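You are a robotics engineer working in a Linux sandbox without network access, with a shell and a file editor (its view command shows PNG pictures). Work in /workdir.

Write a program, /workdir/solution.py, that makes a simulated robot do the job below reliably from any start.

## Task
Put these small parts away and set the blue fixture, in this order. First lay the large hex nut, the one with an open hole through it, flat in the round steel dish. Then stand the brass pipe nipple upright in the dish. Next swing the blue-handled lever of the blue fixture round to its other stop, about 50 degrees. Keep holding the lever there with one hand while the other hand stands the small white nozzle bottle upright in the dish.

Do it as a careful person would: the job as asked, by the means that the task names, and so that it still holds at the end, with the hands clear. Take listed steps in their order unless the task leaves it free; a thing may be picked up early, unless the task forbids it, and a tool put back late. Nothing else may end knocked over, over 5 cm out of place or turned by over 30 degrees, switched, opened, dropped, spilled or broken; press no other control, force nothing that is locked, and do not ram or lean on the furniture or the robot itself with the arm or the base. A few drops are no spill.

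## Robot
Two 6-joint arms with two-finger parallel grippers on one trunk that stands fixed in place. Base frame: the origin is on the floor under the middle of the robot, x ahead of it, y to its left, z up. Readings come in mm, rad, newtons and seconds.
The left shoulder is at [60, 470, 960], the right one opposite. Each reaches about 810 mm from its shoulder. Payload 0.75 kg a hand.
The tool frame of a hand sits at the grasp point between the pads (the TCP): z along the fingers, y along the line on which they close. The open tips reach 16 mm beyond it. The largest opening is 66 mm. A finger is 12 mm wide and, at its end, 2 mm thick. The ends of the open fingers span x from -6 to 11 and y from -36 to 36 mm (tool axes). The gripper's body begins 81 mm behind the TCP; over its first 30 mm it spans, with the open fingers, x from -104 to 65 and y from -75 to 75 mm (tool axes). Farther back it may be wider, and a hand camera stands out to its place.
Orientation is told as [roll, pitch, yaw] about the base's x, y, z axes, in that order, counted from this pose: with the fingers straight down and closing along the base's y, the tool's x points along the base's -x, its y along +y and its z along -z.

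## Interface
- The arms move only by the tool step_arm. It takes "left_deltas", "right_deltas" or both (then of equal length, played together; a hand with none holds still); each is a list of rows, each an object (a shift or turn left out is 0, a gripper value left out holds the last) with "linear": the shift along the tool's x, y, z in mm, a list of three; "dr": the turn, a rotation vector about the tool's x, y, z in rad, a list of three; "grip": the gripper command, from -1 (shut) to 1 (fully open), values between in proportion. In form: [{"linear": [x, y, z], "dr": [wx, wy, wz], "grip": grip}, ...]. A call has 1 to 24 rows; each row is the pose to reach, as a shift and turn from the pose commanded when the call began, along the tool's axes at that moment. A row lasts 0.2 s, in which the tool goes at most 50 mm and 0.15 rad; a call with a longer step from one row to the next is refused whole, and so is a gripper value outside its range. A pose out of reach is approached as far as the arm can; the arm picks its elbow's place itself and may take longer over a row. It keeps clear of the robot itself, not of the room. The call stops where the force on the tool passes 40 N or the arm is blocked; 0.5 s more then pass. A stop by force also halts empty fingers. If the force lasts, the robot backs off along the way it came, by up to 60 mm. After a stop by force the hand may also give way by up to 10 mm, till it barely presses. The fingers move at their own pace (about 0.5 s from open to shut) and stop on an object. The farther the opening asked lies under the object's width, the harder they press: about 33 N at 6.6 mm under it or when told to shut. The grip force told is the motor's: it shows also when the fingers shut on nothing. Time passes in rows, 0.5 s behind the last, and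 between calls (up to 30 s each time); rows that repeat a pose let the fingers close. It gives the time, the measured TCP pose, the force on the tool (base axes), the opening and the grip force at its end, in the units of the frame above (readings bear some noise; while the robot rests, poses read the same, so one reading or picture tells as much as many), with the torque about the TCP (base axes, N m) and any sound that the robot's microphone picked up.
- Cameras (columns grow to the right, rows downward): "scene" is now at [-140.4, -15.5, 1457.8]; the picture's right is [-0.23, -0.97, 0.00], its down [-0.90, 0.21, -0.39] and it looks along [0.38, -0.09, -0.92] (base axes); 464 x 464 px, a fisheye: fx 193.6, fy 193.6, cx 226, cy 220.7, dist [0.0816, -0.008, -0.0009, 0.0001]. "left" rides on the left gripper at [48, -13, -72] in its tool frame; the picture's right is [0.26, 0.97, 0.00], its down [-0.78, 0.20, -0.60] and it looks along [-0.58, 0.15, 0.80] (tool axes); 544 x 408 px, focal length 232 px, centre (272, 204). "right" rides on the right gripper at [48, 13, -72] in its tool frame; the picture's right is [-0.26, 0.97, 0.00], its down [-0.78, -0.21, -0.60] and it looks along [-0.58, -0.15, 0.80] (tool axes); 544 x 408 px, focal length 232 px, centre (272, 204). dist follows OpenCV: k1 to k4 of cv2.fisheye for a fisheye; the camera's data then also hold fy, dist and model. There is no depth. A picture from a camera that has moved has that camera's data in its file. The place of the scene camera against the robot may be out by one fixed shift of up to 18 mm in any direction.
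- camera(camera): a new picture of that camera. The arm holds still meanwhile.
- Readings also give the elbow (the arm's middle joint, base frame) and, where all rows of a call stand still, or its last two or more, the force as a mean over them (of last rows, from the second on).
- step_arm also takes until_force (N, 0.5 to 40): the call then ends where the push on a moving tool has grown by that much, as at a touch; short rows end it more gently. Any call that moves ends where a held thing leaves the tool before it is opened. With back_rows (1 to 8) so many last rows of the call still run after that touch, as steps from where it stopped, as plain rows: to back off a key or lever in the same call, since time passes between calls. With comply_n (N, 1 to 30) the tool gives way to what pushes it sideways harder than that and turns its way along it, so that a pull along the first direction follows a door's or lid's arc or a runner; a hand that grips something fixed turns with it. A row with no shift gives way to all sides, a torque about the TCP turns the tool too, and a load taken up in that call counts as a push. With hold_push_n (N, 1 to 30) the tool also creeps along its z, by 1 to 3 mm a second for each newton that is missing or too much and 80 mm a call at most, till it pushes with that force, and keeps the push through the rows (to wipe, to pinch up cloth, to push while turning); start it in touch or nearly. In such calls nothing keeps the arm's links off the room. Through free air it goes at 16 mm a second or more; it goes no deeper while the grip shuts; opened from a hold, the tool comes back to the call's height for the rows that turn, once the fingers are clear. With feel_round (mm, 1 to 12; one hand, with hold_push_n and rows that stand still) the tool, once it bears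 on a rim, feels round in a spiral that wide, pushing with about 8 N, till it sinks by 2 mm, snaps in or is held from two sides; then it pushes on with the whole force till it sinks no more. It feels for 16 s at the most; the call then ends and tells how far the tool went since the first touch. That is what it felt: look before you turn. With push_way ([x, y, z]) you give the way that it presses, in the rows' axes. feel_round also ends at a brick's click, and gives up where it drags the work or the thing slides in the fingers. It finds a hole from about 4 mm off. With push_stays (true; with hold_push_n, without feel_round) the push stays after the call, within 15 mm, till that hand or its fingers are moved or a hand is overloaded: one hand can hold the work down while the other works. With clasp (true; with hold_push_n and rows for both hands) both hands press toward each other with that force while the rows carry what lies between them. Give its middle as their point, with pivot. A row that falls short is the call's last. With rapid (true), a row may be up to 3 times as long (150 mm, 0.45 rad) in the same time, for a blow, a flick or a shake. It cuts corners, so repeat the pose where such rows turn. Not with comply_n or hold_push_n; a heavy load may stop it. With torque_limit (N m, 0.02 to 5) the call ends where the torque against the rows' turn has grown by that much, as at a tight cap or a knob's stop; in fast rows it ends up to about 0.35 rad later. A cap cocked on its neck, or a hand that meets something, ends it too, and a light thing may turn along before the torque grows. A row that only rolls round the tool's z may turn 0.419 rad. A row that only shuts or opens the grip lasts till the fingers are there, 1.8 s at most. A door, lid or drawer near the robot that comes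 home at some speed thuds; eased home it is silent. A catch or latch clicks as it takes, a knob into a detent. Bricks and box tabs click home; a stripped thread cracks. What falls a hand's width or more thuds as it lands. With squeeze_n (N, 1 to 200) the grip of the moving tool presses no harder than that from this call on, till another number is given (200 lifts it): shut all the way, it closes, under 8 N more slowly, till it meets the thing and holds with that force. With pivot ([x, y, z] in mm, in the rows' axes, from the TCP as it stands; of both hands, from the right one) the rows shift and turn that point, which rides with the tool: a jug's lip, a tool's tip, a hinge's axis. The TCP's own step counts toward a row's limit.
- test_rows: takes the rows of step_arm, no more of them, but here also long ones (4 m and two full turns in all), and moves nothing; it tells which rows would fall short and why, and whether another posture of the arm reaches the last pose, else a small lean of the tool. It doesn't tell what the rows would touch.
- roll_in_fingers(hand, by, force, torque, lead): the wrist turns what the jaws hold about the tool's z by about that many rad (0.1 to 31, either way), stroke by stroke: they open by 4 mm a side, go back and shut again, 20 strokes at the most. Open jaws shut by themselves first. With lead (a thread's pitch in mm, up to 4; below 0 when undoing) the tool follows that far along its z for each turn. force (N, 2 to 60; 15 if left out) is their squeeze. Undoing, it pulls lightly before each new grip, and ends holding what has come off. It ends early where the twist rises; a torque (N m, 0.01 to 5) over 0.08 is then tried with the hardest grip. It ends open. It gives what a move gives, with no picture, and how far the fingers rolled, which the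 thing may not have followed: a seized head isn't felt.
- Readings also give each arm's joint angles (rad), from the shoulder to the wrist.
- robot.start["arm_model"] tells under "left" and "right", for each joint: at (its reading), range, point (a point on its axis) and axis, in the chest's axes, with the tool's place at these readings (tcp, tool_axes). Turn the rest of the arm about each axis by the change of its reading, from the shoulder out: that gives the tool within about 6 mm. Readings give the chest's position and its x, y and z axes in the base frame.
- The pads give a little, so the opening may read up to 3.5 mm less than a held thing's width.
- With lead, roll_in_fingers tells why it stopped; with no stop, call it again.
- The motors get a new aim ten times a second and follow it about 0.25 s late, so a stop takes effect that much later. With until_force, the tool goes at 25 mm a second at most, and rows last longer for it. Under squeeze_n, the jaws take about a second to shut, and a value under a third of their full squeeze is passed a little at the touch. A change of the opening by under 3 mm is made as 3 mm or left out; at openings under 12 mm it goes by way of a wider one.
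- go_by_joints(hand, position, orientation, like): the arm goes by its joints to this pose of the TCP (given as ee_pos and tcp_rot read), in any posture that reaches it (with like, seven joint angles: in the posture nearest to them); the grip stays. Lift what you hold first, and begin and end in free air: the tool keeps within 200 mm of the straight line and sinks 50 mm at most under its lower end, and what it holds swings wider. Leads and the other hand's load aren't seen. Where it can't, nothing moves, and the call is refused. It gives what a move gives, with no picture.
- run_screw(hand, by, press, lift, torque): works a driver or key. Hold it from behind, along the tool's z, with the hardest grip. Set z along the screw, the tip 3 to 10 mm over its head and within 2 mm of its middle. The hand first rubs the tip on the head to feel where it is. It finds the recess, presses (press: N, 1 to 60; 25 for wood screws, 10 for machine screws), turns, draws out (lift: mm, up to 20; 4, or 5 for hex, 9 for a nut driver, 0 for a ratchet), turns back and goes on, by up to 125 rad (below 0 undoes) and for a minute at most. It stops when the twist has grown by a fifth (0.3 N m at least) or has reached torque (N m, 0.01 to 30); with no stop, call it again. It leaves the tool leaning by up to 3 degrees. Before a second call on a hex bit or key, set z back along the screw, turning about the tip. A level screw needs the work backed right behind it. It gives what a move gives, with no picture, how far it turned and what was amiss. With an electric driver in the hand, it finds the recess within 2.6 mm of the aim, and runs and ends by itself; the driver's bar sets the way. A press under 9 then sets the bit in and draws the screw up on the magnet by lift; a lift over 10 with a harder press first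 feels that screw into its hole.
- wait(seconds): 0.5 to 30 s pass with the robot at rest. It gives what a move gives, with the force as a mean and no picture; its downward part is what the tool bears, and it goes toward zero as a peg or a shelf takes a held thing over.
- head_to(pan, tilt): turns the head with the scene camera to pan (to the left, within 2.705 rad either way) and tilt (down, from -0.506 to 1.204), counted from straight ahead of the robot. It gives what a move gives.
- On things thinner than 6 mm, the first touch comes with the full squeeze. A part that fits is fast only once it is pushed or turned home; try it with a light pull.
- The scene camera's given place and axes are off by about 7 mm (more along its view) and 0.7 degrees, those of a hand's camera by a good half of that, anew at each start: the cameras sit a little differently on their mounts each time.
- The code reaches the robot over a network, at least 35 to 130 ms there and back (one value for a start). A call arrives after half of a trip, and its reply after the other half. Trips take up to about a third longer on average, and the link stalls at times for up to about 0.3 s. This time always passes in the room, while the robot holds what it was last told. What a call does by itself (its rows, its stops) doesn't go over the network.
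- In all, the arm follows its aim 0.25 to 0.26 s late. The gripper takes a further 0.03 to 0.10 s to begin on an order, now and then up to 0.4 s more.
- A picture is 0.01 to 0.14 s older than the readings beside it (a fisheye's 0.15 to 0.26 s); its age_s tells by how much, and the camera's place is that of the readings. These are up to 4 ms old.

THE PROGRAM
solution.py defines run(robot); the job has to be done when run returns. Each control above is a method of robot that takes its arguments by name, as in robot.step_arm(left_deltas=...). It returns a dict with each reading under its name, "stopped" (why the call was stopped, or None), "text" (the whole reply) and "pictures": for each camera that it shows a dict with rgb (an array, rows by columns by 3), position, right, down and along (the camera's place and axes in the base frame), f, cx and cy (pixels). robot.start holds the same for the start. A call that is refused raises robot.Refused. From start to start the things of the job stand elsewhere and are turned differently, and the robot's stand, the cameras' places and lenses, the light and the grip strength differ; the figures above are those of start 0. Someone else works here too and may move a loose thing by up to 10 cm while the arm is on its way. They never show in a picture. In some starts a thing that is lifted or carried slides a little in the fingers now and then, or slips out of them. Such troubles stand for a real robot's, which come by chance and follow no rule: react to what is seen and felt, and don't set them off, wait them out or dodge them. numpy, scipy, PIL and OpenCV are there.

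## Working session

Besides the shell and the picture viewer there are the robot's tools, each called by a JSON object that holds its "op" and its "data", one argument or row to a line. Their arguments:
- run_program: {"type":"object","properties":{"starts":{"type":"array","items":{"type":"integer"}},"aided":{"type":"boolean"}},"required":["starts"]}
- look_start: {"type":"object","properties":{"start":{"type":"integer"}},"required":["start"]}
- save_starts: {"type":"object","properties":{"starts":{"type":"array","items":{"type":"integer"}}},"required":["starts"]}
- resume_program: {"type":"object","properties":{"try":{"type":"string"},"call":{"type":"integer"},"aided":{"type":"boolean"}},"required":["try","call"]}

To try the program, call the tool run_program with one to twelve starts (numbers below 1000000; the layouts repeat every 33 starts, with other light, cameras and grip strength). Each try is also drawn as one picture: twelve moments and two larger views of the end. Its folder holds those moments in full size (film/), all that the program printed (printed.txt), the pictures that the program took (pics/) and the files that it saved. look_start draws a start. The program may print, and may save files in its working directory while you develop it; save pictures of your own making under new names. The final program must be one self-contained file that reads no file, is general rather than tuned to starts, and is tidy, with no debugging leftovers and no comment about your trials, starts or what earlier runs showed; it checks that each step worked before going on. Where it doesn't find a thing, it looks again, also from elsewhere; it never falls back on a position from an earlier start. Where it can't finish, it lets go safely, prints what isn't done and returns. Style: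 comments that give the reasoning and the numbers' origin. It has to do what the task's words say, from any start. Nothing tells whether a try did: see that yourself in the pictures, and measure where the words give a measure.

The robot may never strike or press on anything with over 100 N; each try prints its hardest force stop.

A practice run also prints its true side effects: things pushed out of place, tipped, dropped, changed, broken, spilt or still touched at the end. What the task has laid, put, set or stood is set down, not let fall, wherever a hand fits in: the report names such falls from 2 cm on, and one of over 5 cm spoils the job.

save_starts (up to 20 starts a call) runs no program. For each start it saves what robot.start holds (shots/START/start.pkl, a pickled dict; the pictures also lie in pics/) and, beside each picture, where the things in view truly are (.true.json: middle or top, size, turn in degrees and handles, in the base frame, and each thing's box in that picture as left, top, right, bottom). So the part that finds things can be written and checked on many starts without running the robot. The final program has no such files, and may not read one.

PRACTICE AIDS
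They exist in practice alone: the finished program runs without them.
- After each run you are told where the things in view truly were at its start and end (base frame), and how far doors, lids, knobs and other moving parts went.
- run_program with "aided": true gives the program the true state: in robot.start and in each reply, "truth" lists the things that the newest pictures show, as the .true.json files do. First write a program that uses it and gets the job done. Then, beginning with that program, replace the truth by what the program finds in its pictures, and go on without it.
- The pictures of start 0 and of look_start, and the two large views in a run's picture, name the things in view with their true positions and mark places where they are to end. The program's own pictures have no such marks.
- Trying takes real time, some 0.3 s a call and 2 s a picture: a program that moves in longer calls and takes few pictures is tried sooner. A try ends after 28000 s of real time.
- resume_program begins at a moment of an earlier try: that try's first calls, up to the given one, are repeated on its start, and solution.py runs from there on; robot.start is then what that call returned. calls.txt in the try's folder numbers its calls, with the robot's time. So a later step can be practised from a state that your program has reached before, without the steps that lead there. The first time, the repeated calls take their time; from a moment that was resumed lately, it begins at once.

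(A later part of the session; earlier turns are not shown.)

```bash
cd /workdir && ls && wc -l src/*.py dev/rec.py && cat dev/mk.sh && cat src/p1_kin.py src/p2_cal.py
```

```text
dev
mont.py
pics
runs
shots
solution.py
src
start0
summ.py
v
  101 src/p1_kin.py
  259 src/p2_cal.py
  228 src/p3_find.py
  301 src/p4_room.py
  110 src/p5_arm.py
  446 src/p6_job.py
   70 dev/rec.py
 1515 total
cd /workdir; cat src/p*.py > solution.py; [ "$1" = final ] || cat dev/rec.py >> solution.py; python3 -c "import ast;ast.parse(open('solution.py').read())"
import itertools

import cv2
import numpy as np
from scipy.optimize import least_squares
from scipy.spatial.transform import Rotation

# --------------------------------------------------------------------------------------
# Kinematics. Lengths are in mm and angles in rad, in the base frame unless told otherwise.
# --------------------------------------------------------------------------------------

SHOULDER = {"left": np.array([60.0, 470.0, 960.0]), "right": np.array([60.0, -470.0, 960.0])}
# Link lengths as arm_model gives them; the upper arm is cranked against its joint's zero.
UPPER_ARM, CRANK, FOREARM, HAND_LENGTH = 305.85, 0.196, 300.0, 199.7
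# Turns the readings (without the dummy third joint) into the angles that are used here.
JOINT_SIGN = {"left": np.array([-1, 1, 1, -1, 1, -1]), "right": np.ones(6)}
FINGERS_DOWN = np.diag([-1.0, 1.0, -1.0])
UP = np.array([0.0, 0.0, 1.0])
FULL_OPENING = 66.0


def turn(axis, angle):
    """Rotation matrices about a coordinate axis (1 is y, 2 is z) for an array of angles."""
    angle = np.asarray(angle, float)
    i, j = (axis + 1) % 3, (axis + 2) % 3
    m = np.zeros(angle.shape + (3, 3))
    m[..., axis, axis] = 1
    m[..., i, i] = m[..., j, j] = np.cos(angle)
    m[..., j, i] = np.sin(angle)
    m[..., i, j] = -np.sin(angle)
    return m


def wrap(angle, period=2 * np.pi):
    return (angle + period / 2) % period - period / 2


def heading(angle):
    """The level unit vector at that angle from the base's x."""
    angle = np.asarray(angle, float)
    return np.stack([np.cos(angle), np.sin(angle), 0 * angle], -1)


def bearing(vector):
    return np.arctan2(vector[..., 1], vector[..., 0])


def length(vector):
    return np.linalg.norm(vector, axis=-1)


def tool_axes(pose):
    """A pose is (x, y, z, yaw, tilt): the fingers close along a level line and lean from
    straight down by tilt toward the heading yaw, with the camera on their underside."""
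    return turn(2, pose[..., 3]) @ turn(1, -pose[..., 4]) @ FINGERS_DOWN


def as_pose(tcp, axes):
    yaw = np.arctan2(-axes[0, 1], axes[1, 1])
    return np.r_[tcp, yaw, np.arctan2(axes[:, 2] @ heading(yaw), -axes[2, 2])]


def raised(pose, height):
    return pose + np.array([0, 0, height, 0, 0])


def backed_off(pose, distance):
    """The pose drawn back along its own fingers."""
    return np.concatenate([pose[..., :3] - distance * tool_axes(pose)[..., 2], pose[..., 3:]], -1)


def unwound(side, pose):
    """The pose with its yaw within half a turn of the arm's own heading, as the wrist can take it."""
    ahead = bearing(pose[..., :3] - SHOULDER[side])
    return np.concatenate([pose[..., :3], (ahead + wrap(pose[..., 3] - ahead))[..., None], pose[..., 4:]], -1)


def forward(side, q):
    """TCP, tool axes, elbow and wrist for joint angles q."""
    waist = turn(2, q[..., 0])
    elbow = SHOULDER[side] + UPPER_ARM * (waist @ turn(1, q[..., 1] + CRANK))[..., 2]
    forearm = waist @ turn(1, q[..., 1] + q[..., 2])
    wrist = elbow + FOREARM * forearm[..., 2]
    axes = forearm @ turn(2, q[..., 3]) @ turn(1, q[..., 4]) @ turn(2, q[..., 5])
    return wrist + HAND_LENGTH * axes[..., 2], axes, elbow, wrist


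def inverse(side, tcp, axes):
    """Joint angles with the elbow up; a wrist out of reach gives a straight arm."""
    w = tcp - HAND_LENGTH * axes[..., 2] - SHOULDER[side]
    waist = np.arctan2(w[..., 1], w[..., 0])
    bend = np.arccos(np.clip((length(w) ** 2 - UPPER_ARM ** 2 - FOREARM ** 2)
                             / (2 * UPPER_ARM * FOREARM), -1, 1))
    upper = (np.arctan2(length(w[..., :2]), w[..., 2])
             - np.arctan2(FOREARM * np.sin(bend), UPPER_ARM + FOREARM * np.cos(bend)))
    m = np.swapaxes(turn(2, waist) @ turn(1, upper + bend), -1, -2) @ axes
    return np.stack([waist, upper - CRANK, bend + CRANK, np.arctan2(m[..., 1, 2], m[..., 0, 2]),
                     np.arccos(np.clip(m[..., 2, 2], -1, 1)),
                     np.arctan2(m[..., 2, 1], -m[..., 2, 0])], -1)


# --------------------------------------------------------------------------------------
# Cameras and self-calibration. The joint readings are off by a few degrees, which turns
# the hand's camera too. These offsets are found from the bench's speckled top, which has
# to lie in one level plane in all pictures; the camera's seat is found from the fingertips.
# --------------------------------------------------------------------------------------

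BENCH_GUESS = 880.0  # height of the workbench; only the first guess, it is then measured
# The left camera's nominal place and axes (columns: right, down, along) in the tool frame.
CAMERA_PLACE = np.array([48.2, -12.8, -72.8])
CAMERA_AXES = Rotation.from_matrix([[0.2560, -0.7758, -0.5767], [0.9667, 0.2054, 0.1528],
                                    [0.0, -0.5966, 0.8025]]).as_matrix()
# The tip of the open +y finger as the camera sees it (tool frame): a point on its outer
# edge, the two corners of its end, and a point on its inner edge.
FINGERTIP = np.array([[13.8, 43.3, -6.6], [8.9, 33.2, 17.2], [-0.9, 32.7, 15.9], [-9.6, 35.0, -9.0]])
# Further corners of that finger; with the tip they enclose all that it hides.
FINGER_ROOT = np.array([[26, 54, -40], [-26, 36, -52], [-30, 60, -52], [26, 34, -40], [15, 56, -52.0]])
BLUE = (-1, 0, 1)  # weights of log red, green and blue: 0 on grey, about 1 on the fixture and its lever


def sample(image, uv):
    """An image's values at pixel positions (any array of column, row); outside, those of its border."""
    if np.iscomplexobj(image):
        return sample(image.view(np.float32).reshape(*image.shape, 2), uv).view(np.complex64)[..., 0]
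    flat = np.clip(uv, -1, 2000).astype(np.float32).reshape(-1, 1, 2)
    # OpenCV's remap takes fewer than 2 ** 15 rows at a time.
    values = [cv2.remap(image, flat[k:k + 30000], None, cv2.INTER_LINEAR, borderMode=cv2.BORDER_REPLICATE)
              for k in range(0, len(flat), 30000)]
    return np.concatenate(values).reshape(np.shape(uv)[:-1] + image.shape[2:])


def smooth(image, sigma):
    return cv2.GaussianBlur(image, (0, 0), sigma)


class View:
    """A picture of a hand's camera, with that camera's pose as the calibration gives it."""

    def __init__(self, picture, calibration, opening):
        self.rgb = np.asarray(picture["rgb"], np.float32)
        self.size = self.rgb.shape[1::-1]
        self.focal = float(picture["f"])
        self.centre = np.array([picture["cx"], picture["cy"]], float)
        # Edges are weighed on a log scale, which makes them independent of the exposure.
        self.log = np.log(self.rgb.mean(2) + 10)
        self.calibration, self.opening, self.fields = calibration, opening, {}
        self.clear = np.ones(self.log.shape, np.float32)
        told = Rotation.from_matrix(np.transpose([picture["right"], picture["down"], picture["along"]])).as_matrix()
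        tool = told @ calibration.nominal_axes.T
        self.reading = inverse(calibration.side, picture["position"] - tool @ calibration.nominal_place, tool)
        self.update()

    def update(self):
        """Takes over the newest calibration and masks what the fingers hide."""
        self.tcp, self.tool, self.place, self.axes = self.calibration.camera(self.reading)
        self.clear[:] = 1
        for sign in (1, -1):
            finger = (np.r_[FINGERTIP, FINGER_ROOT] - [0, (FULL_OPENING - self.opening) / 2, 0]) * [1, sign, 1]
            outline = self.project(self.tcp + finger @ self.tool.T)
            cv2.fillConvexPoly(self.clear, cv2.convexHull(np.round(outline).astype(np.int32)), 0)
        self.clear = cv2.erode(self.clear, np.ones((7, 7), np.uint8), borderValue=0)

    def project(self, points):
        c = (points - self.place) @ self.axes
        return self.centre + self.focal * c[..., :2] / np.maximum(c[..., 2:], 1e-3)

    def pixels_per_mm(self, points):
        return self.focal / length(points[..., :3] - self.place)

    def visible(self, uv):
        """1 where a pixel lies in the picture and beside the fingers, else 0."""
        return sample(self.clear, uv) > 0.5

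    def tinted(self, weights):
        """A weighted sum of the logs of red, green and blue."""
        if weights not in self.fields:
            self.fields[weights] = smooth(np.log(self.rgb + 10) @ np.float32(weights), 0.8)
        return self.fields[weights]

    def blue(self):
        """1 where the picture is as blue as the fixture; its own greyest quarter tells the colour cast."""
        if "blue" not in self.fields:
            self.fields["blue"] = np.float32(self.tinted(BLUE) > np.percentile(self.tinted(BLUE), 25) + 0.45)
        return self.fields["blue"]

    def ground(self, uv, z):
        """Where the pixels' rays meet the height z."""
        ray = np.concatenate([(uv - self.centre) / self.focal, np.ones(np.shape(uv)[:-1] + (1,))], -1) @ self.axes.T
        return self.place + ray * ((z - self.place[2]) / np.minimum(ray[..., 2:], -1e-3))

    def from_above(self, image, grid, z):
        """The image redrawn as a map of the plane at height z, and where that map is valid."""
        uv = self.project(grid.points(z))
        return sample(image, uv), self.visible(uv)


class Grid:
    """A level raster; its columns run along x and its rows along y."""

    def __init__(self, low, high, step):
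        self.low, self.step = np.array(low[:2], float), step
        self.shape = tuple(((np.array(high[:2]) - self.low) / step + 1).astype(int)[::-1])

    def points(self, z):
        rows, columns = np.indices(self.shape)
        return np.dstack([self.low[0] + columns * self.step, self.low[1] + rows * self.step,
                          np.full(self.shape, z)])

    def point(self, cell, z):
        xy = self.low + np.asarray(cell) * self.step
        return np.concatenate([xy, np.full(xy.shape[:-1] + (1,), z)], -1)

    def cell(self, point):
        return (point[..., :2] - self.low) / self.step


BENCH_GRID = Grid((180, -300), (980, 760), 1.0)  # all of the bench that the hands can reach


def bench_texture(view, bench):
    """The bench's speckles (1 to 6 mm in size) from above, and where they can be seen."""
    image, valid = view.from_above(smooth(view.log, 0.6), BENCH_GRID, bench)
    # Beyond about 60 degrees from the vertical the speckles smear out.
    valid &= length(BENCH_GRID.points(0)[..., :2] - view.place[:2]) < 1.9 * (view.place[2] - bench)
    # The fixture's mottled blue plates and printed white paper are level too, but lie higher.
    white = cv2.morphologyEx((view.rgb.min(2) > 225).astype(np.uint8), cv2.MORPH_OPEN, np.ones((3, 3), np.uint8))
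    valid &= view.from_above(view.blue() + cv2.dilate(white, np.ones((11, 11), np.uint8)), BENCH_GRID, bench)[0] < 0.5
    weight = valid.astype(np.float32)
    fine, coarse = (smooth(image * weight, s) / (smooth(weight, s) + 1e-4) for s in (1.0, 5.0))
    # Clipping keeps the strong edges of things on the bench from outweighing the speckles.
    return np.clip(fine - coarse, -0.06, 0.06) * weight, valid


class Calibration:
    """What the readings of one arm have to be corrected by."""

    def __init__(self, side):
        self.side = side
        # Unknowns and their expected spread: six joint offsets (mostly in the wrist), the elbow's
        # sag at a level forearm, the camera's turn on its mount, and the bench's height.
        self.spread = np.array([0.012, 0.012, 0.015, 0.07, 0.04, 0.03, 0.015, 0.005, 0.005, 0.005, 12.0])
        self.bench_guess = BENCH_GUESS
        mirror = np.diag([1, 1 if side == "left" else -1, 1])
        self.nominal_place = mirror @ CAMERA_PLACE
        self.nominal_axes = mirror @ CAMERA_AXES * [mirror[1, 1], 1, 1]
        self.mount = self.nominal_place.copy()
        self.unknowns = np.zeros(len(self.spread))
        self.views, self.matches = [], []

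    @property
    def bench(self):
        return self.bench_guess + self.unknowns[10]

    def offsets(self, q, unknowns=None):
        """True minus read joint angles."""
        unknowns = self.unknowns if unknowns is None else unknowns
        sag = unknowns[6] * (np.sin(q[..., 1] + q[..., 2]) - 0.95)
        return unknowns[:6] + sag[..., None] * np.eye(6)[2]

    def camera(self, reading, unknowns=None):
        """True TCP, tool axes, camera place and camera axes at a joint reading."""
        unknowns = self.unknowns if unknowns is None else unknowns
        tcp, tool, _, _ = forward(self.side, reading + self.offsets(reading, unknowns))
        askew = Rotation.from_rotvec(unknowns[7:10]).as_matrix()
        return tcp, tool, tcp + tool @ self.mount, tool @ askew @ self.nominal_axes

    def find_mount(self, views):
        """Shifts the camera on the hand till the fingertips' outline lies on dark-to-light edges."""
        points, inward = [], []
        for sign in (1, -1):
            tip = FINGERTIP * [1, sign, 1]
            for a, b, count in zip(tip, tip[1:], (10, 5, 10)):
                points.append(a + (b - a) * np.linspace(0.1, 0.9, count)[:, None])
                inward += [sign] * count
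        along = np.concatenate([np.gradient(p, axis=0) for p in points])
        points, inward = np.concatenate(points), np.array(inward)

        def pixels(p, mounts):
            c = (p - mounts[..., None, :]) @ self.nominal_axes
            return views[0].centre + views[0].focal * c[..., :2] / c[..., 2:]

        tangent = pixels(points + 0.1 * along, self.mount) - pixels(points, self.mount)
        outward = tangent[:, ::-1] * [-1, 1] * (inward / length(tangent))[:, None]
        # The fingers stand still in the picture while the background changes, so the mean shows them best.
        image = smooth(np.mean([v.rgb.max(2) for v in views], 0), 0.7)
        mount = self.nominal_place
        for reach, step, gap in ((12, 1.0, 2.0), (1.5, 0.25, 1.0)):
            span = np.arange(-reach, reach + 0.01, step)
            mounts = mount + np.array(list(itertools.product(span, repeat=3)))
            uv = pixels(points, mounts)
            outside, inside = sample(image, uv + gap * outward), sample(image, uv - gap * outward)
            contrast = (outside - inside) / (sample(image, uv + 5 * outward) + 10)
            mount = mounts[np.argmax(np.minimum(contrast, 0.6).mean(1))]
        self.mount = mount

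    def add(self, view):
        """Matches a picture's bench with the two most alike earlier ones, and solves anew."""
        view.update()
        texture, valid = bench_texture(view, self.bench)
        alike = sorted(self.views, key=lambda v: length(v.place - view.place) + 150 * length(v.axes[:, 2] - view.axes[:, 2]))
        self.views.append(view)
        for other in alike[:2]:
            here, there = self.match(texture, valid, *bench_texture(other, self.bench))
            if len(here):
                self.matches.append((len(self.views) - 1, view.project(BENCH_GRID.point(here, self.bench)),
                                     self.views.index(other), other.project(BENCH_GRID.point(there, self.bench))))
        if self.matches:
            self.solve()

    @staticmethod
    def match(texture, valid, other, other_valid, half=14, search=20):
        """Cells of two bench maps that show the same speckles."""
        both = cv2.erode((valid & other_valid).astype(np.uint8), np.ones((2 * half + 1,) * 2, np.uint8))
        edge = half + search
        stride = max(8, int(np.sqrt(both.sum() / 250)))  # about 250 patches are plenty
        here, there = [], []
        for row, column in edge + stride * np.argwhere(both[edge:-edge:stride, edge:-edge:stride]):
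            fit = cv2.matchTemplate(other[row - edge:row + edge + 1, column - edge:column + edge + 1],
                                    texture[row - half:row + half + 1, column - half:column + half + 1],
                                    cv2.TM_CCOEFF_NORMED)
            _, best, _, (x, y) = cv2.minMaxLoc(fit)
            if best > 0.45 and 0 < x < 2 * search and 0 < y < 2 * search:
                # A parabola through the peak gives the fraction of a cell.
                peak = [(a - c) / (2 * (a + c - 2 * best) - 1e-9)
                        for a, c in ((fit[y, x - 1], fit[y, x + 1]), (fit[y - 1, x], fit[y + 1, x]))]
                here.append((column, row))
                there.append((column + x - search + peak[0], row + y - search + peak[1]))
        here, there = np.array(here, float), np.array(there, float)
        if len(here) >= 12:
            # Only points of one plane agree on a homography; that drops the things on the bench.
            _, agree = cv2.findHomography(here, there, cv2.RANSAC, 0.7)
            if agree is not None and agree.sum() >= 12:
                return here[agree.ravel() > 0], there[agree.ravel() > 0]
        return [], []

    def solve(self):
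        readings = np.array([v.reading for v in self.views])
        first = np.concatenate([np.full(len(m[1]), m[0]) for m in self.matches])
        second = np.concatenate([np.full(len(m[3]), m[2]) for m in self.matches])
        focal, centre = self.views[0].focal, self.views[0].centre
        rays = (np.concatenate([m[1] for m in self.matches]) - centre) / focal
        rays = np.c_[rays, np.ones(len(rays))]
        seen = np.concatenate([m[3] for m in self.matches])
        # The points of one pair share the pose's own noise, so a pair counts as about ten points.
        weight = np.concatenate([np.full(len(m[1]), np.sqrt(10 / len(m[1]))) for m in self.matches])[:, None]

        def misfit(scaled):
            unknowns = scaled * self.spread
            _, _, place, axes = self.camera(readings, unknowns)
            ray = np.einsum("nij,nj->ni", axes[first], rays)
            point = place[first] + ray * ((self.bench_guess + unknowns[10] - place[first, 2]) / ray[:, 2])[:, None]
            c = np.einsum("ni,nij->nj", point - place[second], axes[second])
            error = (centre + focal * c[:, :2] / c[:, 2:] - seen) / 0.5  # good to half a pixel
            return np.r_[(weight * error / (1 + (error / 2) ** 2) ** 0.25).ravel(), scaled]

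        self.unknowns = least_squares(misfit, self.unknowns / self.spread, max_nfev=30).x * self.spread
        for view in self.views:
            view.update()
```

```bash
cd /workdir && cat src/p3_find.py
```

```text
# --------------------------------------------------------------------------------------
# Finding things. All that matters here is round or hexagonal about one axis, so one matcher
# serves: it lays a thing's outline over the picture and asks whether edges run along it.
# A thing's place is (x, y, z of its middle, azimuth and lean of its axis, spin about it).
# --------------------------------------------------------------------------------------

SIXTH = np.pi / 3
ANGLES = np.arange(36) * np.pi / 18
HEXAGON = 1 / np.cos(wrap(ANGLES, SIXTH))  # radius at each angle over that of the flats


def body_axes(place):
    return turn(2, place[..., 3]) @ turn(1, place[..., 4]) @ turn(2, place[..., 5])


def unit(vector):
    return vector / (length(vector)[..., None] + 1e-9)


class Shape:
    """A body given by its section: (radius, height) corners, counter-clockwise. It is round, but
    for the corners listed in `flats`, whose radius is scaled by `plan`. `tint` weighs log red,
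    green and blue so that the thing surely stands out from its surroundings by 1."""

    def __init__(self, name, section, flats=(), plan=HEXAGON, tint=None):
        self.name, self.tint = name, tint
        self.spins = [0] if not flats else ANGLES[:6:2] if plan is HEXAGON else ANGLES[:18]
        section = np.array(section, float)
        self.radius, self.height = section.max(0)
        self.reach = self.radius * (HEXAGON.max() if flats else 1)  # out to the corners
        self.reversible = all((r, self.height - h) in map(tuple, section) for r, h in section)  # its ends are alike
        wide = section[section[:, 0] > 0.7 * self.radius, 1] - self.height / 2
        self.core = np.linspace(wide.min(), wide.max(), 9)[1:-1, None] * UP  # where its colour is taken
        radii = np.outer(section[:, 0], np.ones(36))
        radii[list(flats)] *= plan
        corners = radii[..., None] * heading(ANGLES) + (section[:, 1, None, None] - self.height / 2) * UP
        around, along = np.roll(corners, -1, 1) - corners, np.roll(corners, -1, 0) - corners
        normals = unit(np.cross(around + np.roll(around, -1, 0), along))
        # Pieces of edge: middle, extent, and the normals of the two faces that meet there.
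        pieces = [(corners + around / 2, around, normals, np.roll(normals, 1, 0))]
        pieces += [(corners + along * (k + 0.5) / 8, along / 8, normals, np.roll(normals, 1, 1)) for k in range(8)]
        self.middles, self.extents, self.faces, self.other_faces = (
            np.concatenate([piece[n].reshape(-1, 3) for piece in pieces]) for n in range(4))
        # A fold between two visible faces shows less surely than the rim against the background.
        # A section's corner on a straight wall stands for the line of a thread.
        bend = np.sum(self.faces * self.other_faces, 1)
        self.folds = np.where(bend < 0.85, 0.7, 0.35 * (bend > 0.999) * (np.arange(len(bend)) < radii.size))
        self.solid = np.zeros((int(2 * self.height) + 8, int(2 * self.radius) + 8), np.uint8)  # two cells a mm
        cv2.fillPoly(self.solid, [np.round(2 * section).astype(np.int32) + [0, 2]], 1)

    def outline(self, place, eye, count):
        """Evenly spread points and directions (body frame) of the edges that show from eye."""
        sight = unit((eye - place[:3]) @ body_axes(place) - self.middles)
        facing, other = np.einsum("ij,ij->i", self.faces, sight), np.einsum("ij,ij->i", self.other_faces, sight)
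        weight = np.where(facing * other < 0, 1.0, self.folds * (facing > 0))
        chosen = np.flatnonzero(weight)
        ray = self.middles[chosen, None] + sight[chosen, None] * np.arange(2.5, 90, 1.2)[:, None]
        rows = np.clip(2 * ray[..., 2] + self.height + 2.5, 0, self.solid.shape[0] - 1).astype(int)
        columns = np.clip(2 * np.hypot(ray[..., 0], ray[..., 1]) + 1.5, 0, self.solid.shape[1] - 1).astype(int)
        hidden = self.solid[rows, columns].any(1)
        total = np.cumsum(weight[chosen] * length(np.cross(self.extents[chosen], sight[chosen])) * ~hidden)
        chosen = chosen[np.searchsorted(total, (np.arange(count) + 0.5) / count * total[-1])]
        return self.middles[chosen], unit(self.extents[chosen])

    def upright(self, floor):
        """The places (x and y left open) that stand for all ways of standing on a floor."""
        return [np.array([0, 0, floor + self.height / 2, 0, 0, spin]) for spin in self.spins]

    def lying(self, floor):
        """The same for lying on its side."""
        return [np.array([0, 0, floor + self.radius, azimuth, np.pi / 2, 0]) for azimuth in ANGLES[:18 if self.reversible else 36]]


def edge_field(view, blur):
    """Per pixel a complex number: twice the angle of the gradient, and how plain the edge is (0 to 1)."""
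    if blur not in view.fields:
        image = smooth(np.log(view.rgb + 10), 0.7 * blur)
        gradient = (cv2.Sobel(image, -1, 1, 0) + 1j * cv2.Sobel(image, -1, 0, 1)) * (blur / 8)
        squared = (gradient ** 2).mean(2)
        real, imaginary, power = (smooth(a, 0.6 * blur) for a in (squared.real, squared.imag, (np.abs(gradient) ** 2).mean(2)))
        # Measuring against the strongest gradient nearby makes the field peak on the edge itself.
        power = (power + cv2.dilate(power, np.ones((2 * blur + 1,) * 2, np.uint8))) / 2
        # The bench's speckles have gradients of about 0.01 a pixel; three times that counts half.
        view.fields[blur] = ((real + 1j * imaginary) / (power + 0.03 ** 2)).astype(np.complex64)
    return view.fields[blur]


class Template:
    """A shape's outline as a view shows it at one place; it rates places near that one."""

    def __init__(self, shape, view, place, count):
        self.shape, self.view = shape, view
        self.points, directions = shape.outline(place, view.place, count)
        uv, ahead, core = (view.project(place[:3] + p @ body_axes(place).T)
                           for p in (self.points, self.points + directions, shape.core))
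        tangent = (ahead - uv) @ [1, 1j] + 1e-9
        self.wanted = -np.conj(tangent) / tangent
        # All directions count alike, or any hatching would pass for a thread.
        self.weights = 1 / np.sum((1 + np.outer(self.wanted, np.conj(self.wanted)).real) ** 2, 1)
        self.weights /= self.weights.sum()
        # Points a little outside the outline, all round, tell the colour of the surroundings.
        middle = view.project(place[:3])
        rays = heading(np.arange(12) * np.pi / 6)[:, :2]
        outermost = uv[np.argmax(uv @ rays.T, 0)]
        self.halo, self.core = outermost + rays * (2.5 + 3 * view.pixels_per_mm(place)) - middle, core - middle

    def fit(self, places, blur):
        """How well the picture's edges follow the outline, up to 1. What can't be seen counts a little against it."""
        uv = self.view.project(places[:, None, :3] + self.points @ np.swapaxes(body_axes(places), -1, -2))
        seen = self.view.visible(uv) * self.weights
        match = (sample(edge_field(self.view, blur), uv) * self.wanted).real
        return (match * seen).sum(1) / (0.8 * seen.sum(1) + 0.2)

    def stands_out(self, places):
        """0 to 1: how plainly the thing's own colour shows there and not round about."""
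        if self.shape.tint is None:
            return np.zeros(len(places))
        tint = self.view.tinted(self.shape.tint)
        middles = self.view.project(places[:, None, :3])
        core, halo = (np.sort(np.where(self.view.visible(middles + o) > 0, sample(tint, middles + o), -99), 1)
                      for o in (self.core, self.halo))
        # Not the very highest of each, so that a glint inside or a neighbour outside does no harm.
        return np.clip(core[:, -3] - halo[:, -2], 0, 1) * (halo[:, -6] > -99)

    def rating(self, places, blur):
        """The fit; for a thing with a colour of its own, raised where that shows and lowered where not."""
        share = 1.0 if self.shape.tint is None else 0.6 + 0.9 * self.stands_out(places)
        if isinstance(self.shape, Part):  # none of them is blue
            share *= 1 - sample(self.view.blue(), self.view.project(places[:, None, :3]) + self.core).mean(1)
        return self.fit(places, blur) * share


def blur_for(shape, view, place):
    """The blur (1, 2 or 4 pixels) at which the thing is some 25 blurs wide."""
    pixels = min(2 * shape.radius, 70) * view.pixels_per_mm(place)
    return int(2 ** np.clip(np.round(np.log2(pixels / 25)), 0, 2))


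def refine(shape, views, place, spread):
    """The place nearby that fits the views best, and its rating in the last; spread is how far each number may be off."""
    random = np.random.default_rng(0)
    start, spread = place, np.array(spread, float)
    for stage, shrink in enumerate((1, 0.7, 0.45, 0.3, 0.2, 0.12, 0.07, 0.04)):
        if stage % 2 == 0:
            templates = [Template(shape, view, place, 100) for view in views]
        places = place + shrink * spread * np.r_[np.zeros((1, 6)), random.normal(size=(100, 6))]
        fit = np.mean([t.fit(places, max(blur_for(shape, t.view, place) >> stage // 3, 1)) for t in templates], 0)
        fit -= 0.01 * np.sum(((places - start) / (spread + 1e-9)) ** 2, 1)
        place = places[np.argsort(-fit)[:3]].mean(0)
    return place, templates[-1].rating(place[None], 1)[0]


def search(shape, view, rests, allowed):
    """(rating, place) of the best matches in a picture, best first. `rests` are the ways in
    which the thing may rest, and `allowed` tells for points whether it may be there."""
    rough = []
    for rest, corner in itertools.product(rests, itertools.product(range(0, view.size[0], 48), range(0, view.size[1], 48))):
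        # Within a tile the thing looks much the same, so one template is slid over it.
        blur = blur_for(shape, view, view.ground(np.add(corner, 24.0), rest[2]))
        uv = np.add(corner, np.mgrid[0:48:2 * blur, 0:48:2 * blur].reshape(2, -1).T)
        middles = view.ground(uv, rest[2])
        pixels = 2 * shape.radius * view.pixels_per_mm(middles)
        middles = middles[allowed(middles) & (pixels > 12) & (pixels < 500) & (view.visible(uv) > 0)]
        if len(middles):
            places = np.c_[middles, np.tile(rest[3:], (len(middles), 1))]
            rating = Template(shape, view, places.mean(0), 48).rating(places, blur)
            rough.append((rating.max(), places[rating.argmax()], 2 * blur / view.pixels_per_mm(middles[0])))
    found = []
    for _, place, stride in sorted(rough, key=lambda entry: -entry[0])[:8]:
        turning = [0.12, 0, 0] if place[4] else [0, 0, 0.2 * (len(shape.spins) > 1)]
        place, rating = refine(shape, [view], place, [stride, stride, 1.5, *turning])
        found.append((rating, place))
    return sorted(found, key=lambda entry: -entry[0])


class Part(Shape):
    """A thing to be put away. `grips` lists where the pads' middle may go: (height on the part,
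    its width there, whether that is across flats). `squeeze` limits the grip force (N)."""

    def __init__(self, name, section, grips, squeeze=200, **looks):
        super().__init__(name, section, **looks)
        self.grips, self.squeeze = grips, squeeze


# Sizes as measured in close pictures of the parts. The grips leave the fingertips 6 mm over the floor.
NUT = Part("nut", [(8.5, 0), (16, 0), (16, 17), (8.5, 17)], [(14, 32, True)], flats=(1, 2))
NIPPLE = Part("nipple", [(0, 0), (8.5, 0), (10, 2), (10, 4.5), (10, 9), (10, 13.5), (10, 18.5), (13.5, 18.5), (13.5, 27.5),
                         (10, 27.5), (10, 32.5), (10, 37), (10, 41.5), (10, 44), (8.5, 46), (0, 46)],
              [(23, 27, True), (39, 20, False)], flats=(7, 8), tint=(6, 0, -6))
# A plastic bottle with a nozzle is held lightly, so that nothing is squeezed out.
BOTTLE = Part("bottle", [(0, 0), (14, 0), (14, 40), (5, 50), (2.3, 75), (0, 75)], [(31, 28, False)], 15, tint=(3, 0, 0))
DISH = Shape("dish", [(0, 0), (60, 0), (84.5, 42), (83.5, 42), (58, 4), (0, 4)])
# The lever's steel rod, from the rim of its hub on, and its blue grip.
LEVER = Shape("lever", [(0, 0), (8.5, 0), (8.5, 56), (12, 56), (14, 58), (14, 137), (12, 139), (0, 139)], tint=(-2, 0, 2))
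HUB = Shape("hub", [(0, 0), (20, 0), (20, 20), (0, 20)])
HUB_TO_LEVER = 93.0  # from the pivot to the middle of that shape
LEVER_HEIGHT = 16.0  # of its axis over the bench
# The battery on which the impact driver stands: 122 by 80 mm, with rounded corners.
BATTERY = Shape("battery", [(0, 0), (40, 0), (40, 42), (0, 42)], flats=(1, 2),
                plan=((np.cos(ANGLES) * 40 / 61) ** 10 + np.sin(ANGLES) ** 10) ** -0.1)


def find_lever(view, bench):
    """(rating, place) of the lever, or None: a blue bar of its grip's size, with the rod at one end."""
    grid, z = Grid((300, -750), (850, -50), 1.5), bench + LEVER_HEIGHT
    blue, valid = view.from_above(view.blue(), grid, z)
    found = []
    for contour in cv2.findContours(np.uint8(valid & (blue > 0.5)), cv2.RETR_EXTERNAL, cv2.CHAIN_APPROX_SIMPLE)[0]:
        cell, sides, degrees = cv2.minAreaRect(contour)
        if 18 < min(sides) * grid.step < 50 and 60 < max(sides) * grid.step < 130:
            along = np.radians(degrees + 90 * (sides[1] > sides[0]))
            for azimuth in (wrap(along), wrap(along + np.pi)):
                middle = grid.point(cell, z) - LEVER.core[:, 2].mean() * heading(azimuth)
                found.append(refine(LEVER, [view], np.r_[middle, azimuth, np.pi / 2, 0], [4, 4, 3, 0.04, 0, 0])[::-1])
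    return max(found, key=lambda entry: entry[0], default=None)


def find_driver(view, bench):
    """(rating, place) of the impact driver's battery, or None: a box with the purple grip over it."""
    # Purple is the one colour with less green than red and blue; the median takes out the colour cast.
    red, blue = (tint - np.median(tint) for tint in (view.tinted((1, -1, 0)), view.tinted((0, -1, 1))))
    purple = smooth((np.minimum(red, blue) > 0.15) * view.clear, 3.0)
    # The grip is purple from about 100 to 170 mm over the bench.
    found = search(BATTERY, view, BATTERY.upright(bench), lambda p: (p[:, 0] < 900) & (sample(purple, view.project(p + 110 * UP)) > 0.15))
    return found[0] if found else None
```

```bash
cd /workdir && cat src/p4_room.py
```

```text
# --------------------------------------------------------------------------------------
# Planning. The hand and forearm are a set of balls; a pose costs the more, the nearer they
# come to anything and the nearer the joints come to their limits.
# --------------------------------------------------------------------------------------

PAD = np.array([3.0, 0.0, 9.0])  # the spot on the pads that is brought to the part (tool frame)
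# Balls (x, y, z, radius) in the tool frame, from the gripper's given spans and from pictures of it.
# A finger's y counts from its inner face.
FINGER_BALLS = np.array([[0, 1, 14, 2], [8, 1, 14, 2], [-2, 4, 3, 4], [8, 4, 3, 4], [-5, 5, -8, 5], [9, 5, -8, 5],
                         [-10, 9, -26, 8], [11, 9, -26, 8], [-18, 14, -50, 12], [14, 14, -50, 12.0]])
BODY_BALLS = np.array([[x, y, -96, 17] for x in (-25, 10) for y in (-60, -30, 0, 30, 60)]  # the fingers' rail
                      + [[55, y, -80, 14] for y in (-25, -2)]  # the camera
                      + [[-82, y, -112, 28] for y in (-15, 15)]  # the bracket opposite it
                      + [[0, 0, z, 45.0] for z in (-145, -190)])  # the wrist
FOREARM_RADIUS = 42.0
BLOCKED = 100.0  # the cost of reaching 1 mm into something, or beyond the arm's range

# The fixture's blocks: x, y from the lever's pivot and top over the bench, with the lever at rest
# pointing to LEVER_REST. They are its top plate and body, its base, its side plate and three bolts.
LEVER_REST = np.radians(-48)
FIXTURE = [((-190, -75), (125, 335), 85), ((-190, 3), (125, 370), 65), ((-140, -13), (-100, 125), 45)]
FIXTURE += [((x - 35, x + 35), (y - 35, y + 35), 144) for x, y in ((-40, 311), (-27, 129), (-76, -48))]
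# The impact driver about its battery's middle: battery, foot, grip and head, as half length, half width, bottom and top.
DRIVER = [(62, 41, 0, 45), (52, 37, 45, 72), (40, 21, 72, 188), (88, 36, 188, 261)]
DISH_FLOOR, DISH_FLAT = 4.0, 58.0  # height and radius of its flat floor
CLUTTER_HEIGHT = 33.0  # the tools and fittings that lie about are no higher than a hammer's head
CLUTTER_GRID = Grid((200, -300), (940, 760), 2.0)
MM_PER_RAD = 350.0  # weighs turns against shifts


def spread_out(poses, step):
    """Poses along the straight legs between the given ones, at most a step apart."""
    poses = np.array(poses, float)
    path = [poses[:1]]
    for a, b in zip(poses, poses[1:]):
        count = int(np.ceil(max(length((b - a)[:3]), MM_PER_RAD * length((b - a)[3:]), 1e-6) / step))
        path.append(a + (b - a) * np.linspace(0, 1, count + 1)[1:, None])
    return np.concatenate(path)


def beyond(*excesses):
    """Signed distance from a body, given by how far a point lies beyond each of its square faces."""
    excesses = np.array(excesses)
    return np.sqrt((np.maximum(excesses, 0) ** 2).sum(0)) + np.minimum(excesses.max(0), 0)


def over(value, limit):
    return np.maximum(value - limit, 0)


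def is_upright(place):
    return abs(np.sin(place[4])) < 0.3


class Hold:
    """How a part sits in the fingers, given the hand's pose and the part's place at one moment."""

    def __init__(self, part, width, pose, place):
        self.part, self.width = part, width
        tool = tool_axes(pose)
        self.offset = (place[:3] - pose[:3]) @ tool
        axes = tool.T @ body_axes(place)
        self.slant = np.arctan2(-axes[0, 2], -axes[2, 2])  # the tool's tilt at which the part is upright
        self.spin = np.arctan2(axes[1, 0], axes[1, 1])
        rims = [part.reach * heading(ANGLES[::6]) + end * part.height / 2 * UP for end in (-1, 0, 1)]
        self.balls = np.c_[self.offset + np.concatenate(rims) @ axes.T, np.zeros(18)]

    def place(self, pose):
        return np.r_[pose[:3] + tool_axes(pose) @ self.offset, pose[3], self.slant - pose[4], self.spin]

    def poses(self, floors, yaws, lean=0.0):
        """The hand's poses that rest the part on points of a floor, upright or leaning that much."""
        poses = np.concatenate([floors, np.stack(np.broadcast_arrays(yaws, self.slant - lean), -1)], -1)
        poses[..., 2] += self.part.radius if lean else self.part.height / 2
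        poses[..., :3] -= tool_axes(poses) @ self.offset
        return unwound("left", poses)

    @property
    def release_opening(self):
        return self.width + 15  # clears the part despite the arm's play of some 3 mm, yet not the dish's wall


class Room:
    """What the left arm has to keep clear of, in the frame in which its own camera sees it."""

    def __init__(self, calibration):
        self.calibration = calibration
        self.blocks = []  # (middle, yaw, half sizes)
        self.things = {}  # the dish and the parts: shape to its place as last seen
        self.roughness = np.full(CLUTTER_GRID.shape, 9, np.float32)
        self.ledges = []  # the blocks that a part can rest on

    @property
    def bench(self):
        return self.calibration.bench

    def add_block(self, origin, yaw, xs, ys, zs):
        middle, half = np.mean([xs, ys, zs], 1), np.ptp([xs, ys, zs], axis=1) / 2
        self.blocks.append((np.r_[origin[:2], self.bench] + turn(2, yaw) @ middle, yaw, half))

    def add_fixture(self, pivot, azimuth):
        for xs, ys, top in FIXTURE:
            self.add_block(pivot, azimuth - LEVER_REST, xs, ys, (-50, top))
        self.ledges = self.blocks[-len(FIXTURE):][:2]

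    def add_driver(self, place):
        for x, y, bottom, top in DRIVER:
            self.add_block(place, place[3] + place[5], (-x, x), (-y, y), (bottom, top))
        # Left of the driver stands a tall gearbox, and nothing is needed from there.
        self.add_block(place, 0.0, (-330, 330), (130, 700), (0, 300))

    def floors(self):
        """(height, test for points) of the levels on which a thing may rest."""
        def on(middle, yaw, half):
            # The right arm has measured the fixture, and the arms' frames differ by up to 30 mm.
            return lambda points: (np.abs((points - middle) @ turn(2, yaw)) < half + 30)[..., :2].all(-1)

        bench = (np.array([570.0, 200.0, 0.0]), 0.0, np.array([300.0, 470.0, 0.0]))  # as far as the hand can reach
        return [(self.bench, on(*bench))] + [(block[0][2] + block[2][2], on(*block)) for block in self.ledges]

    def in_dish(self, place, margin=0.0):
        return DISH in self.things and length(place[:2] - self.things[DISH][:2]) < DISH_FLAT + margin

    def map_clutter(self, view):
        """Bare bench is evenly bright within 18 mm; a spot that any picture shows so is bare."""
        image, valid = view.from_above(smooth(view.log, 0.8), CLUTTER_GRID, self.bench + 6)
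        valid &= length(CLUTTER_GRID.points(0)[..., :2] - view.place[:2]) < 2.6 * (view.place[2] - self.bench)
        window = np.ones((9, 9), np.uint8)
        span = cv2.morphologyEx(smooth(image, 1.0), cv2.MORPH_GRADIENT, window)
        self.roughness = np.where(cv2.erode(valid.astype(np.uint8), window), np.minimum(self.roughness, span), self.roughness)

    def clutter_gap(self):
        """A map of the level distance from the nearest clutter, the known things left out."""
        bare = (self.roughness < 0.42).astype(np.uint8)  # bare bench spans under 0.3, things over 0.45
        for shape, place in self.things.items():
            for end in (-1, 0, 1):
                point = place[:3] + end * shape.height / 2 * body_axes(place)[:, 2]
                cv2.circle(bare, CLUTTER_GRID.cell(point).round().astype(int).tolist(), int((shape.reach + 16) / CLUTTER_GRID.step), 1, -1)
        inside, outside = (np.minimum(cv2.distanceTransform(mask, cv2.DIST_L2, 3), 100) for mask in (1 - bare, bare))
        return (outside - inside) * CLUTTER_GRID.step + 4  # the window has widened all things

    def gaps(self, points, ignore=None):
        """Signed distances of points from the nearest known thing on the bench."""
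        gaps = np.full(points.shape[:-1], np.inf)
        for middle, yaw, half in self.blocks:
            gaps = np.minimum(gaps, beyond(*np.moveaxis(np.abs((points - middle) @ turn(2, yaw)) - half, -1, 0)))
        for shape, place in self.things.items():
            if shape is not ignore:
                x, y, z = np.moveaxis((points - place[:3]) @ body_axes(place), -1, 0)
                radius = np.hypot(x, y)
                gap = beyond(radius - shape.reach, np.abs(z) - shape.height / 2)
                if shape is DISH:  # hollow above its floor and its wall, which rises by 3 in 2
                    depth = z + DISH.height / 2 - DISH_FLOOR
                    gap = np.maximum(gap, np.minimum(depth, (2 * depth - 3 * (radius - DISH_FLAT)) / 3.6))
                gaps = np.minimum(gaps, gap)
        return gaps

    def cost(self, poses, opening, hold=None, ignore=None):
        """The cost of each pose. Clutter is only guessed at, so it never blocks one."""
        axes = tool_axes(poses)
        q = inverse("left", poses[:, :3], axes)
        _, _, elbow, wrist = forward("left", q)
        finger = FINGER_BALLS + [0, opening / 2, 0, 0]
        balls = np.concatenate([finger, finger * [1, -1, 1, 1], BODY_BALLS] + ([hold.balls] if hold else []))
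        forearm = wrist[:, None] + (elbow - wrist)[:, None] * np.linspace(0, 0.8, 5)[:, None]
        centres = np.concatenate([poses[:, None, :3] + balls[:, :3] @ np.swapaxes(axes, -1, -2), forearm], 1)
        radii = np.r_[balls[:, 3], [FOREARM_RADIUS] * 5]
        # The farther from the fingertips, the less surely a ball's place is known.
        wanted = np.r_[np.clip(12 - 0.12 * balls[:, 2], 10, 35), [35] * 5]
        gaps = np.minimum(self.gaps(centres, ignore), centres[..., 2] - self.bench) - radii
        clutter = beyond(sample(self.clutter_gap(), CLUTTER_GRID.cell(centres)), centres[..., 2] - self.bench - CLUTTER_HEIGHT) - radii
        cost = 10 * (over(1, gaps / wanted) ** 2).sum(1) + 3 * (np.minimum(over(1, clutter / wanted), 2) ** 2).sum(1)
        # The wrist reaches 606 mm with the arm straight; near that, and with the wrist straight, the joints race.
        reach = length(poses[:, :3] - HAND_LENGTH * axes[..., 2] - SHOULDER["left"])
        roll, pitch, spin = np.abs(q[:, 3:].T)
        cost += (over(reach, 570) / 10) ** 2 + 20 * over(0.6, pitch) ** 2
        excess = (over(0, gaps.min(1)) + over(reach, 597) + over(170, length((wrist - SHOULDER["left"])[:, :2]))
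                  + 100 * (over(0.25, pitch) + over(pitch, 2.1) + over(roll, 2.0) + over(spin, 2.9)))
        return cost + BLOCKED * (excess + (excess > 0))

    @staticmethod
    def awkwardness(poses):
        """The calibration holds best with the hand pointing down and a little ahead of the arm."""
        return 4 * (poses[:, 4] - 0.2) ** 2 + wrap(poses[:, 3] - bearing(poses[:, :3] - SHOULDER["left"])) ** 2

    def route(self, start, goal, opening, hold=None):
        """The cheapest way by two corners, each above its end or drawn in to the shoulder; None if all are blocked."""
        def corners(end):
            inward = np.r_[-heading(bearing(end[:3] - SHOULDER["left"])), 0, 0]
            return [raised(end, lift) + pull * inward for lift in (0, 25, 50, 90, 150) for pull in (0, 60, 140)]

        limit = max(self.cost(start[None], opening, hold)[0], BLOCKED) + BLOCKED / 2

        def price(a, b):
            costs = self.cost(spread_out([a, b], 15.0), opening, hold)
            return costs[1:].sum() + 0.5 * len(costs) if costs.max() < limit else np.inf

        firsts, lasts = [(price(start, c), c) for c in corners(start)], [(price(c, goal), c) for c in corners(goal)]
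        # The middle leg costs at least its length, so most pairs need not be worked out.
        pairs = sorted(((a + b + length((first - last)[:3]) / 30, a + b, first, last)
                        for (a, first), (b, last) in itertools.product(firsts, lasts)), key=lambda pair: pair[0])
        best, way = np.inf, None
        for bound, ends, first, last in pairs:
            if bound >= best:
                break
            total = ends + price(first, last)
            if total < best:
                best, way = total, [first, last, goal]
        return way

    def vantage(self, point, distance, opening, hold=None):
        """A free pose whose fingers point at a place, which is then in the clear part of the picture; or None."""
        ahead = bearing(point[:3] - SHOULDER["left"])
        options = np.array(list(itertools.product(ahead + np.linspace(-1.2, 1.2, 9), np.linspace(0, 1, 11), (1, 1.25, 1.5))))
        poses = np.c_[np.tile(point[:3], (len(options), 1)), options[:, :2]]
        poses = backed_off(poses, distance * options[:, 2:])
        cost = self.cost(poses, opening, hold) + self.awkwardness(poses) + 8 * (options[:, 2] - 1)
        return poses[cost.argmin()] if cost.min() < BLOCKED else None

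    def dish_spots(self, part):
        """Points of the dish's floor where a part may stand, and what each costs."""
        dish = self.things[DISH]
        away = bearing(dish[:3] - SHOULDER["left"])
        radii, angles = np.array(list(itertools.product((12, 22, 32), ANGLES[::3]))).T
        spots = dish[:3] + (DISH_FLOOR - DISH.height / 2) * UP + radii[:, None] * heading(away + angles)
        # Three parts fit on a ring; the later ones get the side that the hand comes from, so it need not reach over.
        wish = heading(away + {NUT: 1, NIPPLE: -1, BOTTLE: 3}[part] * SIXTH) * 30
        cost = (length((spots - dish[:3] - wish)[:, :2]) / 15) ** 2
        for other, place in self.things.items():
            if other not in (DISH, part):
                gap = length((spots - place[:3])[:, :2]) - part.reach - (other.reach if is_upright(place) else other.height / 2)
                cost += (over(20, gap) / 4) ** 2 + BLOCKED * (gap < 6)
        return spots, cost

    def bench_spots(self, part):
        """Bare points of the bench within easy reach, where a part may be put down for a new grip."""
        spots = CLUTTER_GRID.points(self.bench)[::15, ::15].reshape(-1, 3)
        room = np.minimum(sample(self.clutter_gap(), CLUTTER_GRID.cell(spots)), self.gaps(spots + 15 * UP, part))
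        cost = (over(90, room) / 12) ** 2 + BLOCKED * (room < 40) + ((length(spots - SHOULDER["left"]) - 480) / 40) ** 2 + over(380, spots[:, 0])
        best = np.argsort(cost)[:12]
        return spots[best], cost[best]

    def release(self, hold, in_dish, lean=0.0):
        """(cost, spot, yaw) of the best way to put a held part down, in the dish or on the bench."""
        spots, spot_cost = self.dish_spots(hold.part) if in_dish else self.bench_spots(hold.part)
        index, turns = np.array(list(itertools.product(range(len(spots)), range(-6, 7)))).T
        poses = hold.poses(spots[index], bearing(spots[index] - SHOULDER["left"]) + turns * np.pi / 12, lean)
        cost = spot_cost[index] + self.awkwardness(poses) + self.cost(poses, hold.release_opening, ignore=hold.part)
        if lean:  # it can be stood up later if its top points to the robot's side
            cost += 5 * (1 + np.sign(lean) * np.cos(turns * np.pi / 12))
        best = np.argsort(cost)[:30]
        cost = cost[best] + sum(0.5 * self.cost(way, hold.release_opening, ignore=hold.part)
                                for way in (raised(poses[best], 40), backed_off(poses[best], 40)))
        best = best[cost.argmin()]
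        return cost.min(), spots[index[best]], poses[best, 3]

    def disposal(self, hold):
        """(cost, spot, yaw, lean) for a held part: into the dish if the hand fits in so, else upright
        on the bench, else at least laid there so that it can be stood up. None if nothing will do."""
        options = [(0, True, 0.0), (BLOCKED, False, 0.0)]
        if abs(hold.slant) > 0.6:
            options.append((2 * BLOCKED, False, np.sign(hold.slant) * np.pi / 2))
        for extra, in_dish, lean in options:
            cost, spot, yaw = self.release(hold, in_dish, lean)
            if cost < BLOCKED:
                return cost + extra, spot, yaw, lean
        return None

    def grasp(self, part, place, opening):
        """(pose, hold) of the best grasp, with a view to putting the part down afterwards; or None."""
        axis, choices = body_axes(place)[:, 2], []
        for (height, width, flats), tilt, end in itertools.product(part.grips, np.linspace(-0.8, 1.0, 19), (1, -1)):
            if is_upright(place):
                if end < 0:
                    continue
                # A hex that is taken a little askew turns between the pads.
                askew = np.repeat([0, -0.2, 0.2], 6) if flats else np.zeros(48)
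                yaws = place[3] + place[5] + SIXTH / 2 + askew + np.arange(len(askew)) * (SIXTH if flats else SIXTH / 8)
                turned = place
            else:
                if end < 0 and not part.reversible:
                    continue
                askew, yaws = np.zeros(2), bearing(axis) + np.array([0, np.pi])
                turned = place if end > 0 else np.r_[place[:3], place[3] + np.pi, np.pi - place[4], place[5]]
            poses = np.c_[np.tile(place[:3] + end * (height - part.height / 2) * axis, (len(yaws), 1)), yaws, np.full(len(yaws), tilt)]
            poses[:, :3] -= tool_axes(poses) @ PAD
            poses = unwound("left", poses)
            cost = (self.awkwardness(poses) + 60 * askew ** 2 + self.cost(poses, opening, ignore=part)
                    + sum(0.5 * self.cost(way, opening, ignore=part) for way in (backed_off(poses, 45), backed_off(poses, 110), raised(poses, 15))))
            for k in np.argsort(cost)[:1 if is_upright(place) else 2]:
                choices.append((cost[k], poses[k], Hold(part, width, poses[k], turned)))
        best, chosen = np.inf, None
        for cost, pose, hold in sorted(choices, key=lambda choice: choice[0]):
            if cost >= min(best, 2 * BLOCKED):
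                break
            disposal = self.disposal(hold)
            if disposal and cost + disposal[0] < best:
                best, chosen = cost + disposal[0], (pose, hold)
        return chosen
```

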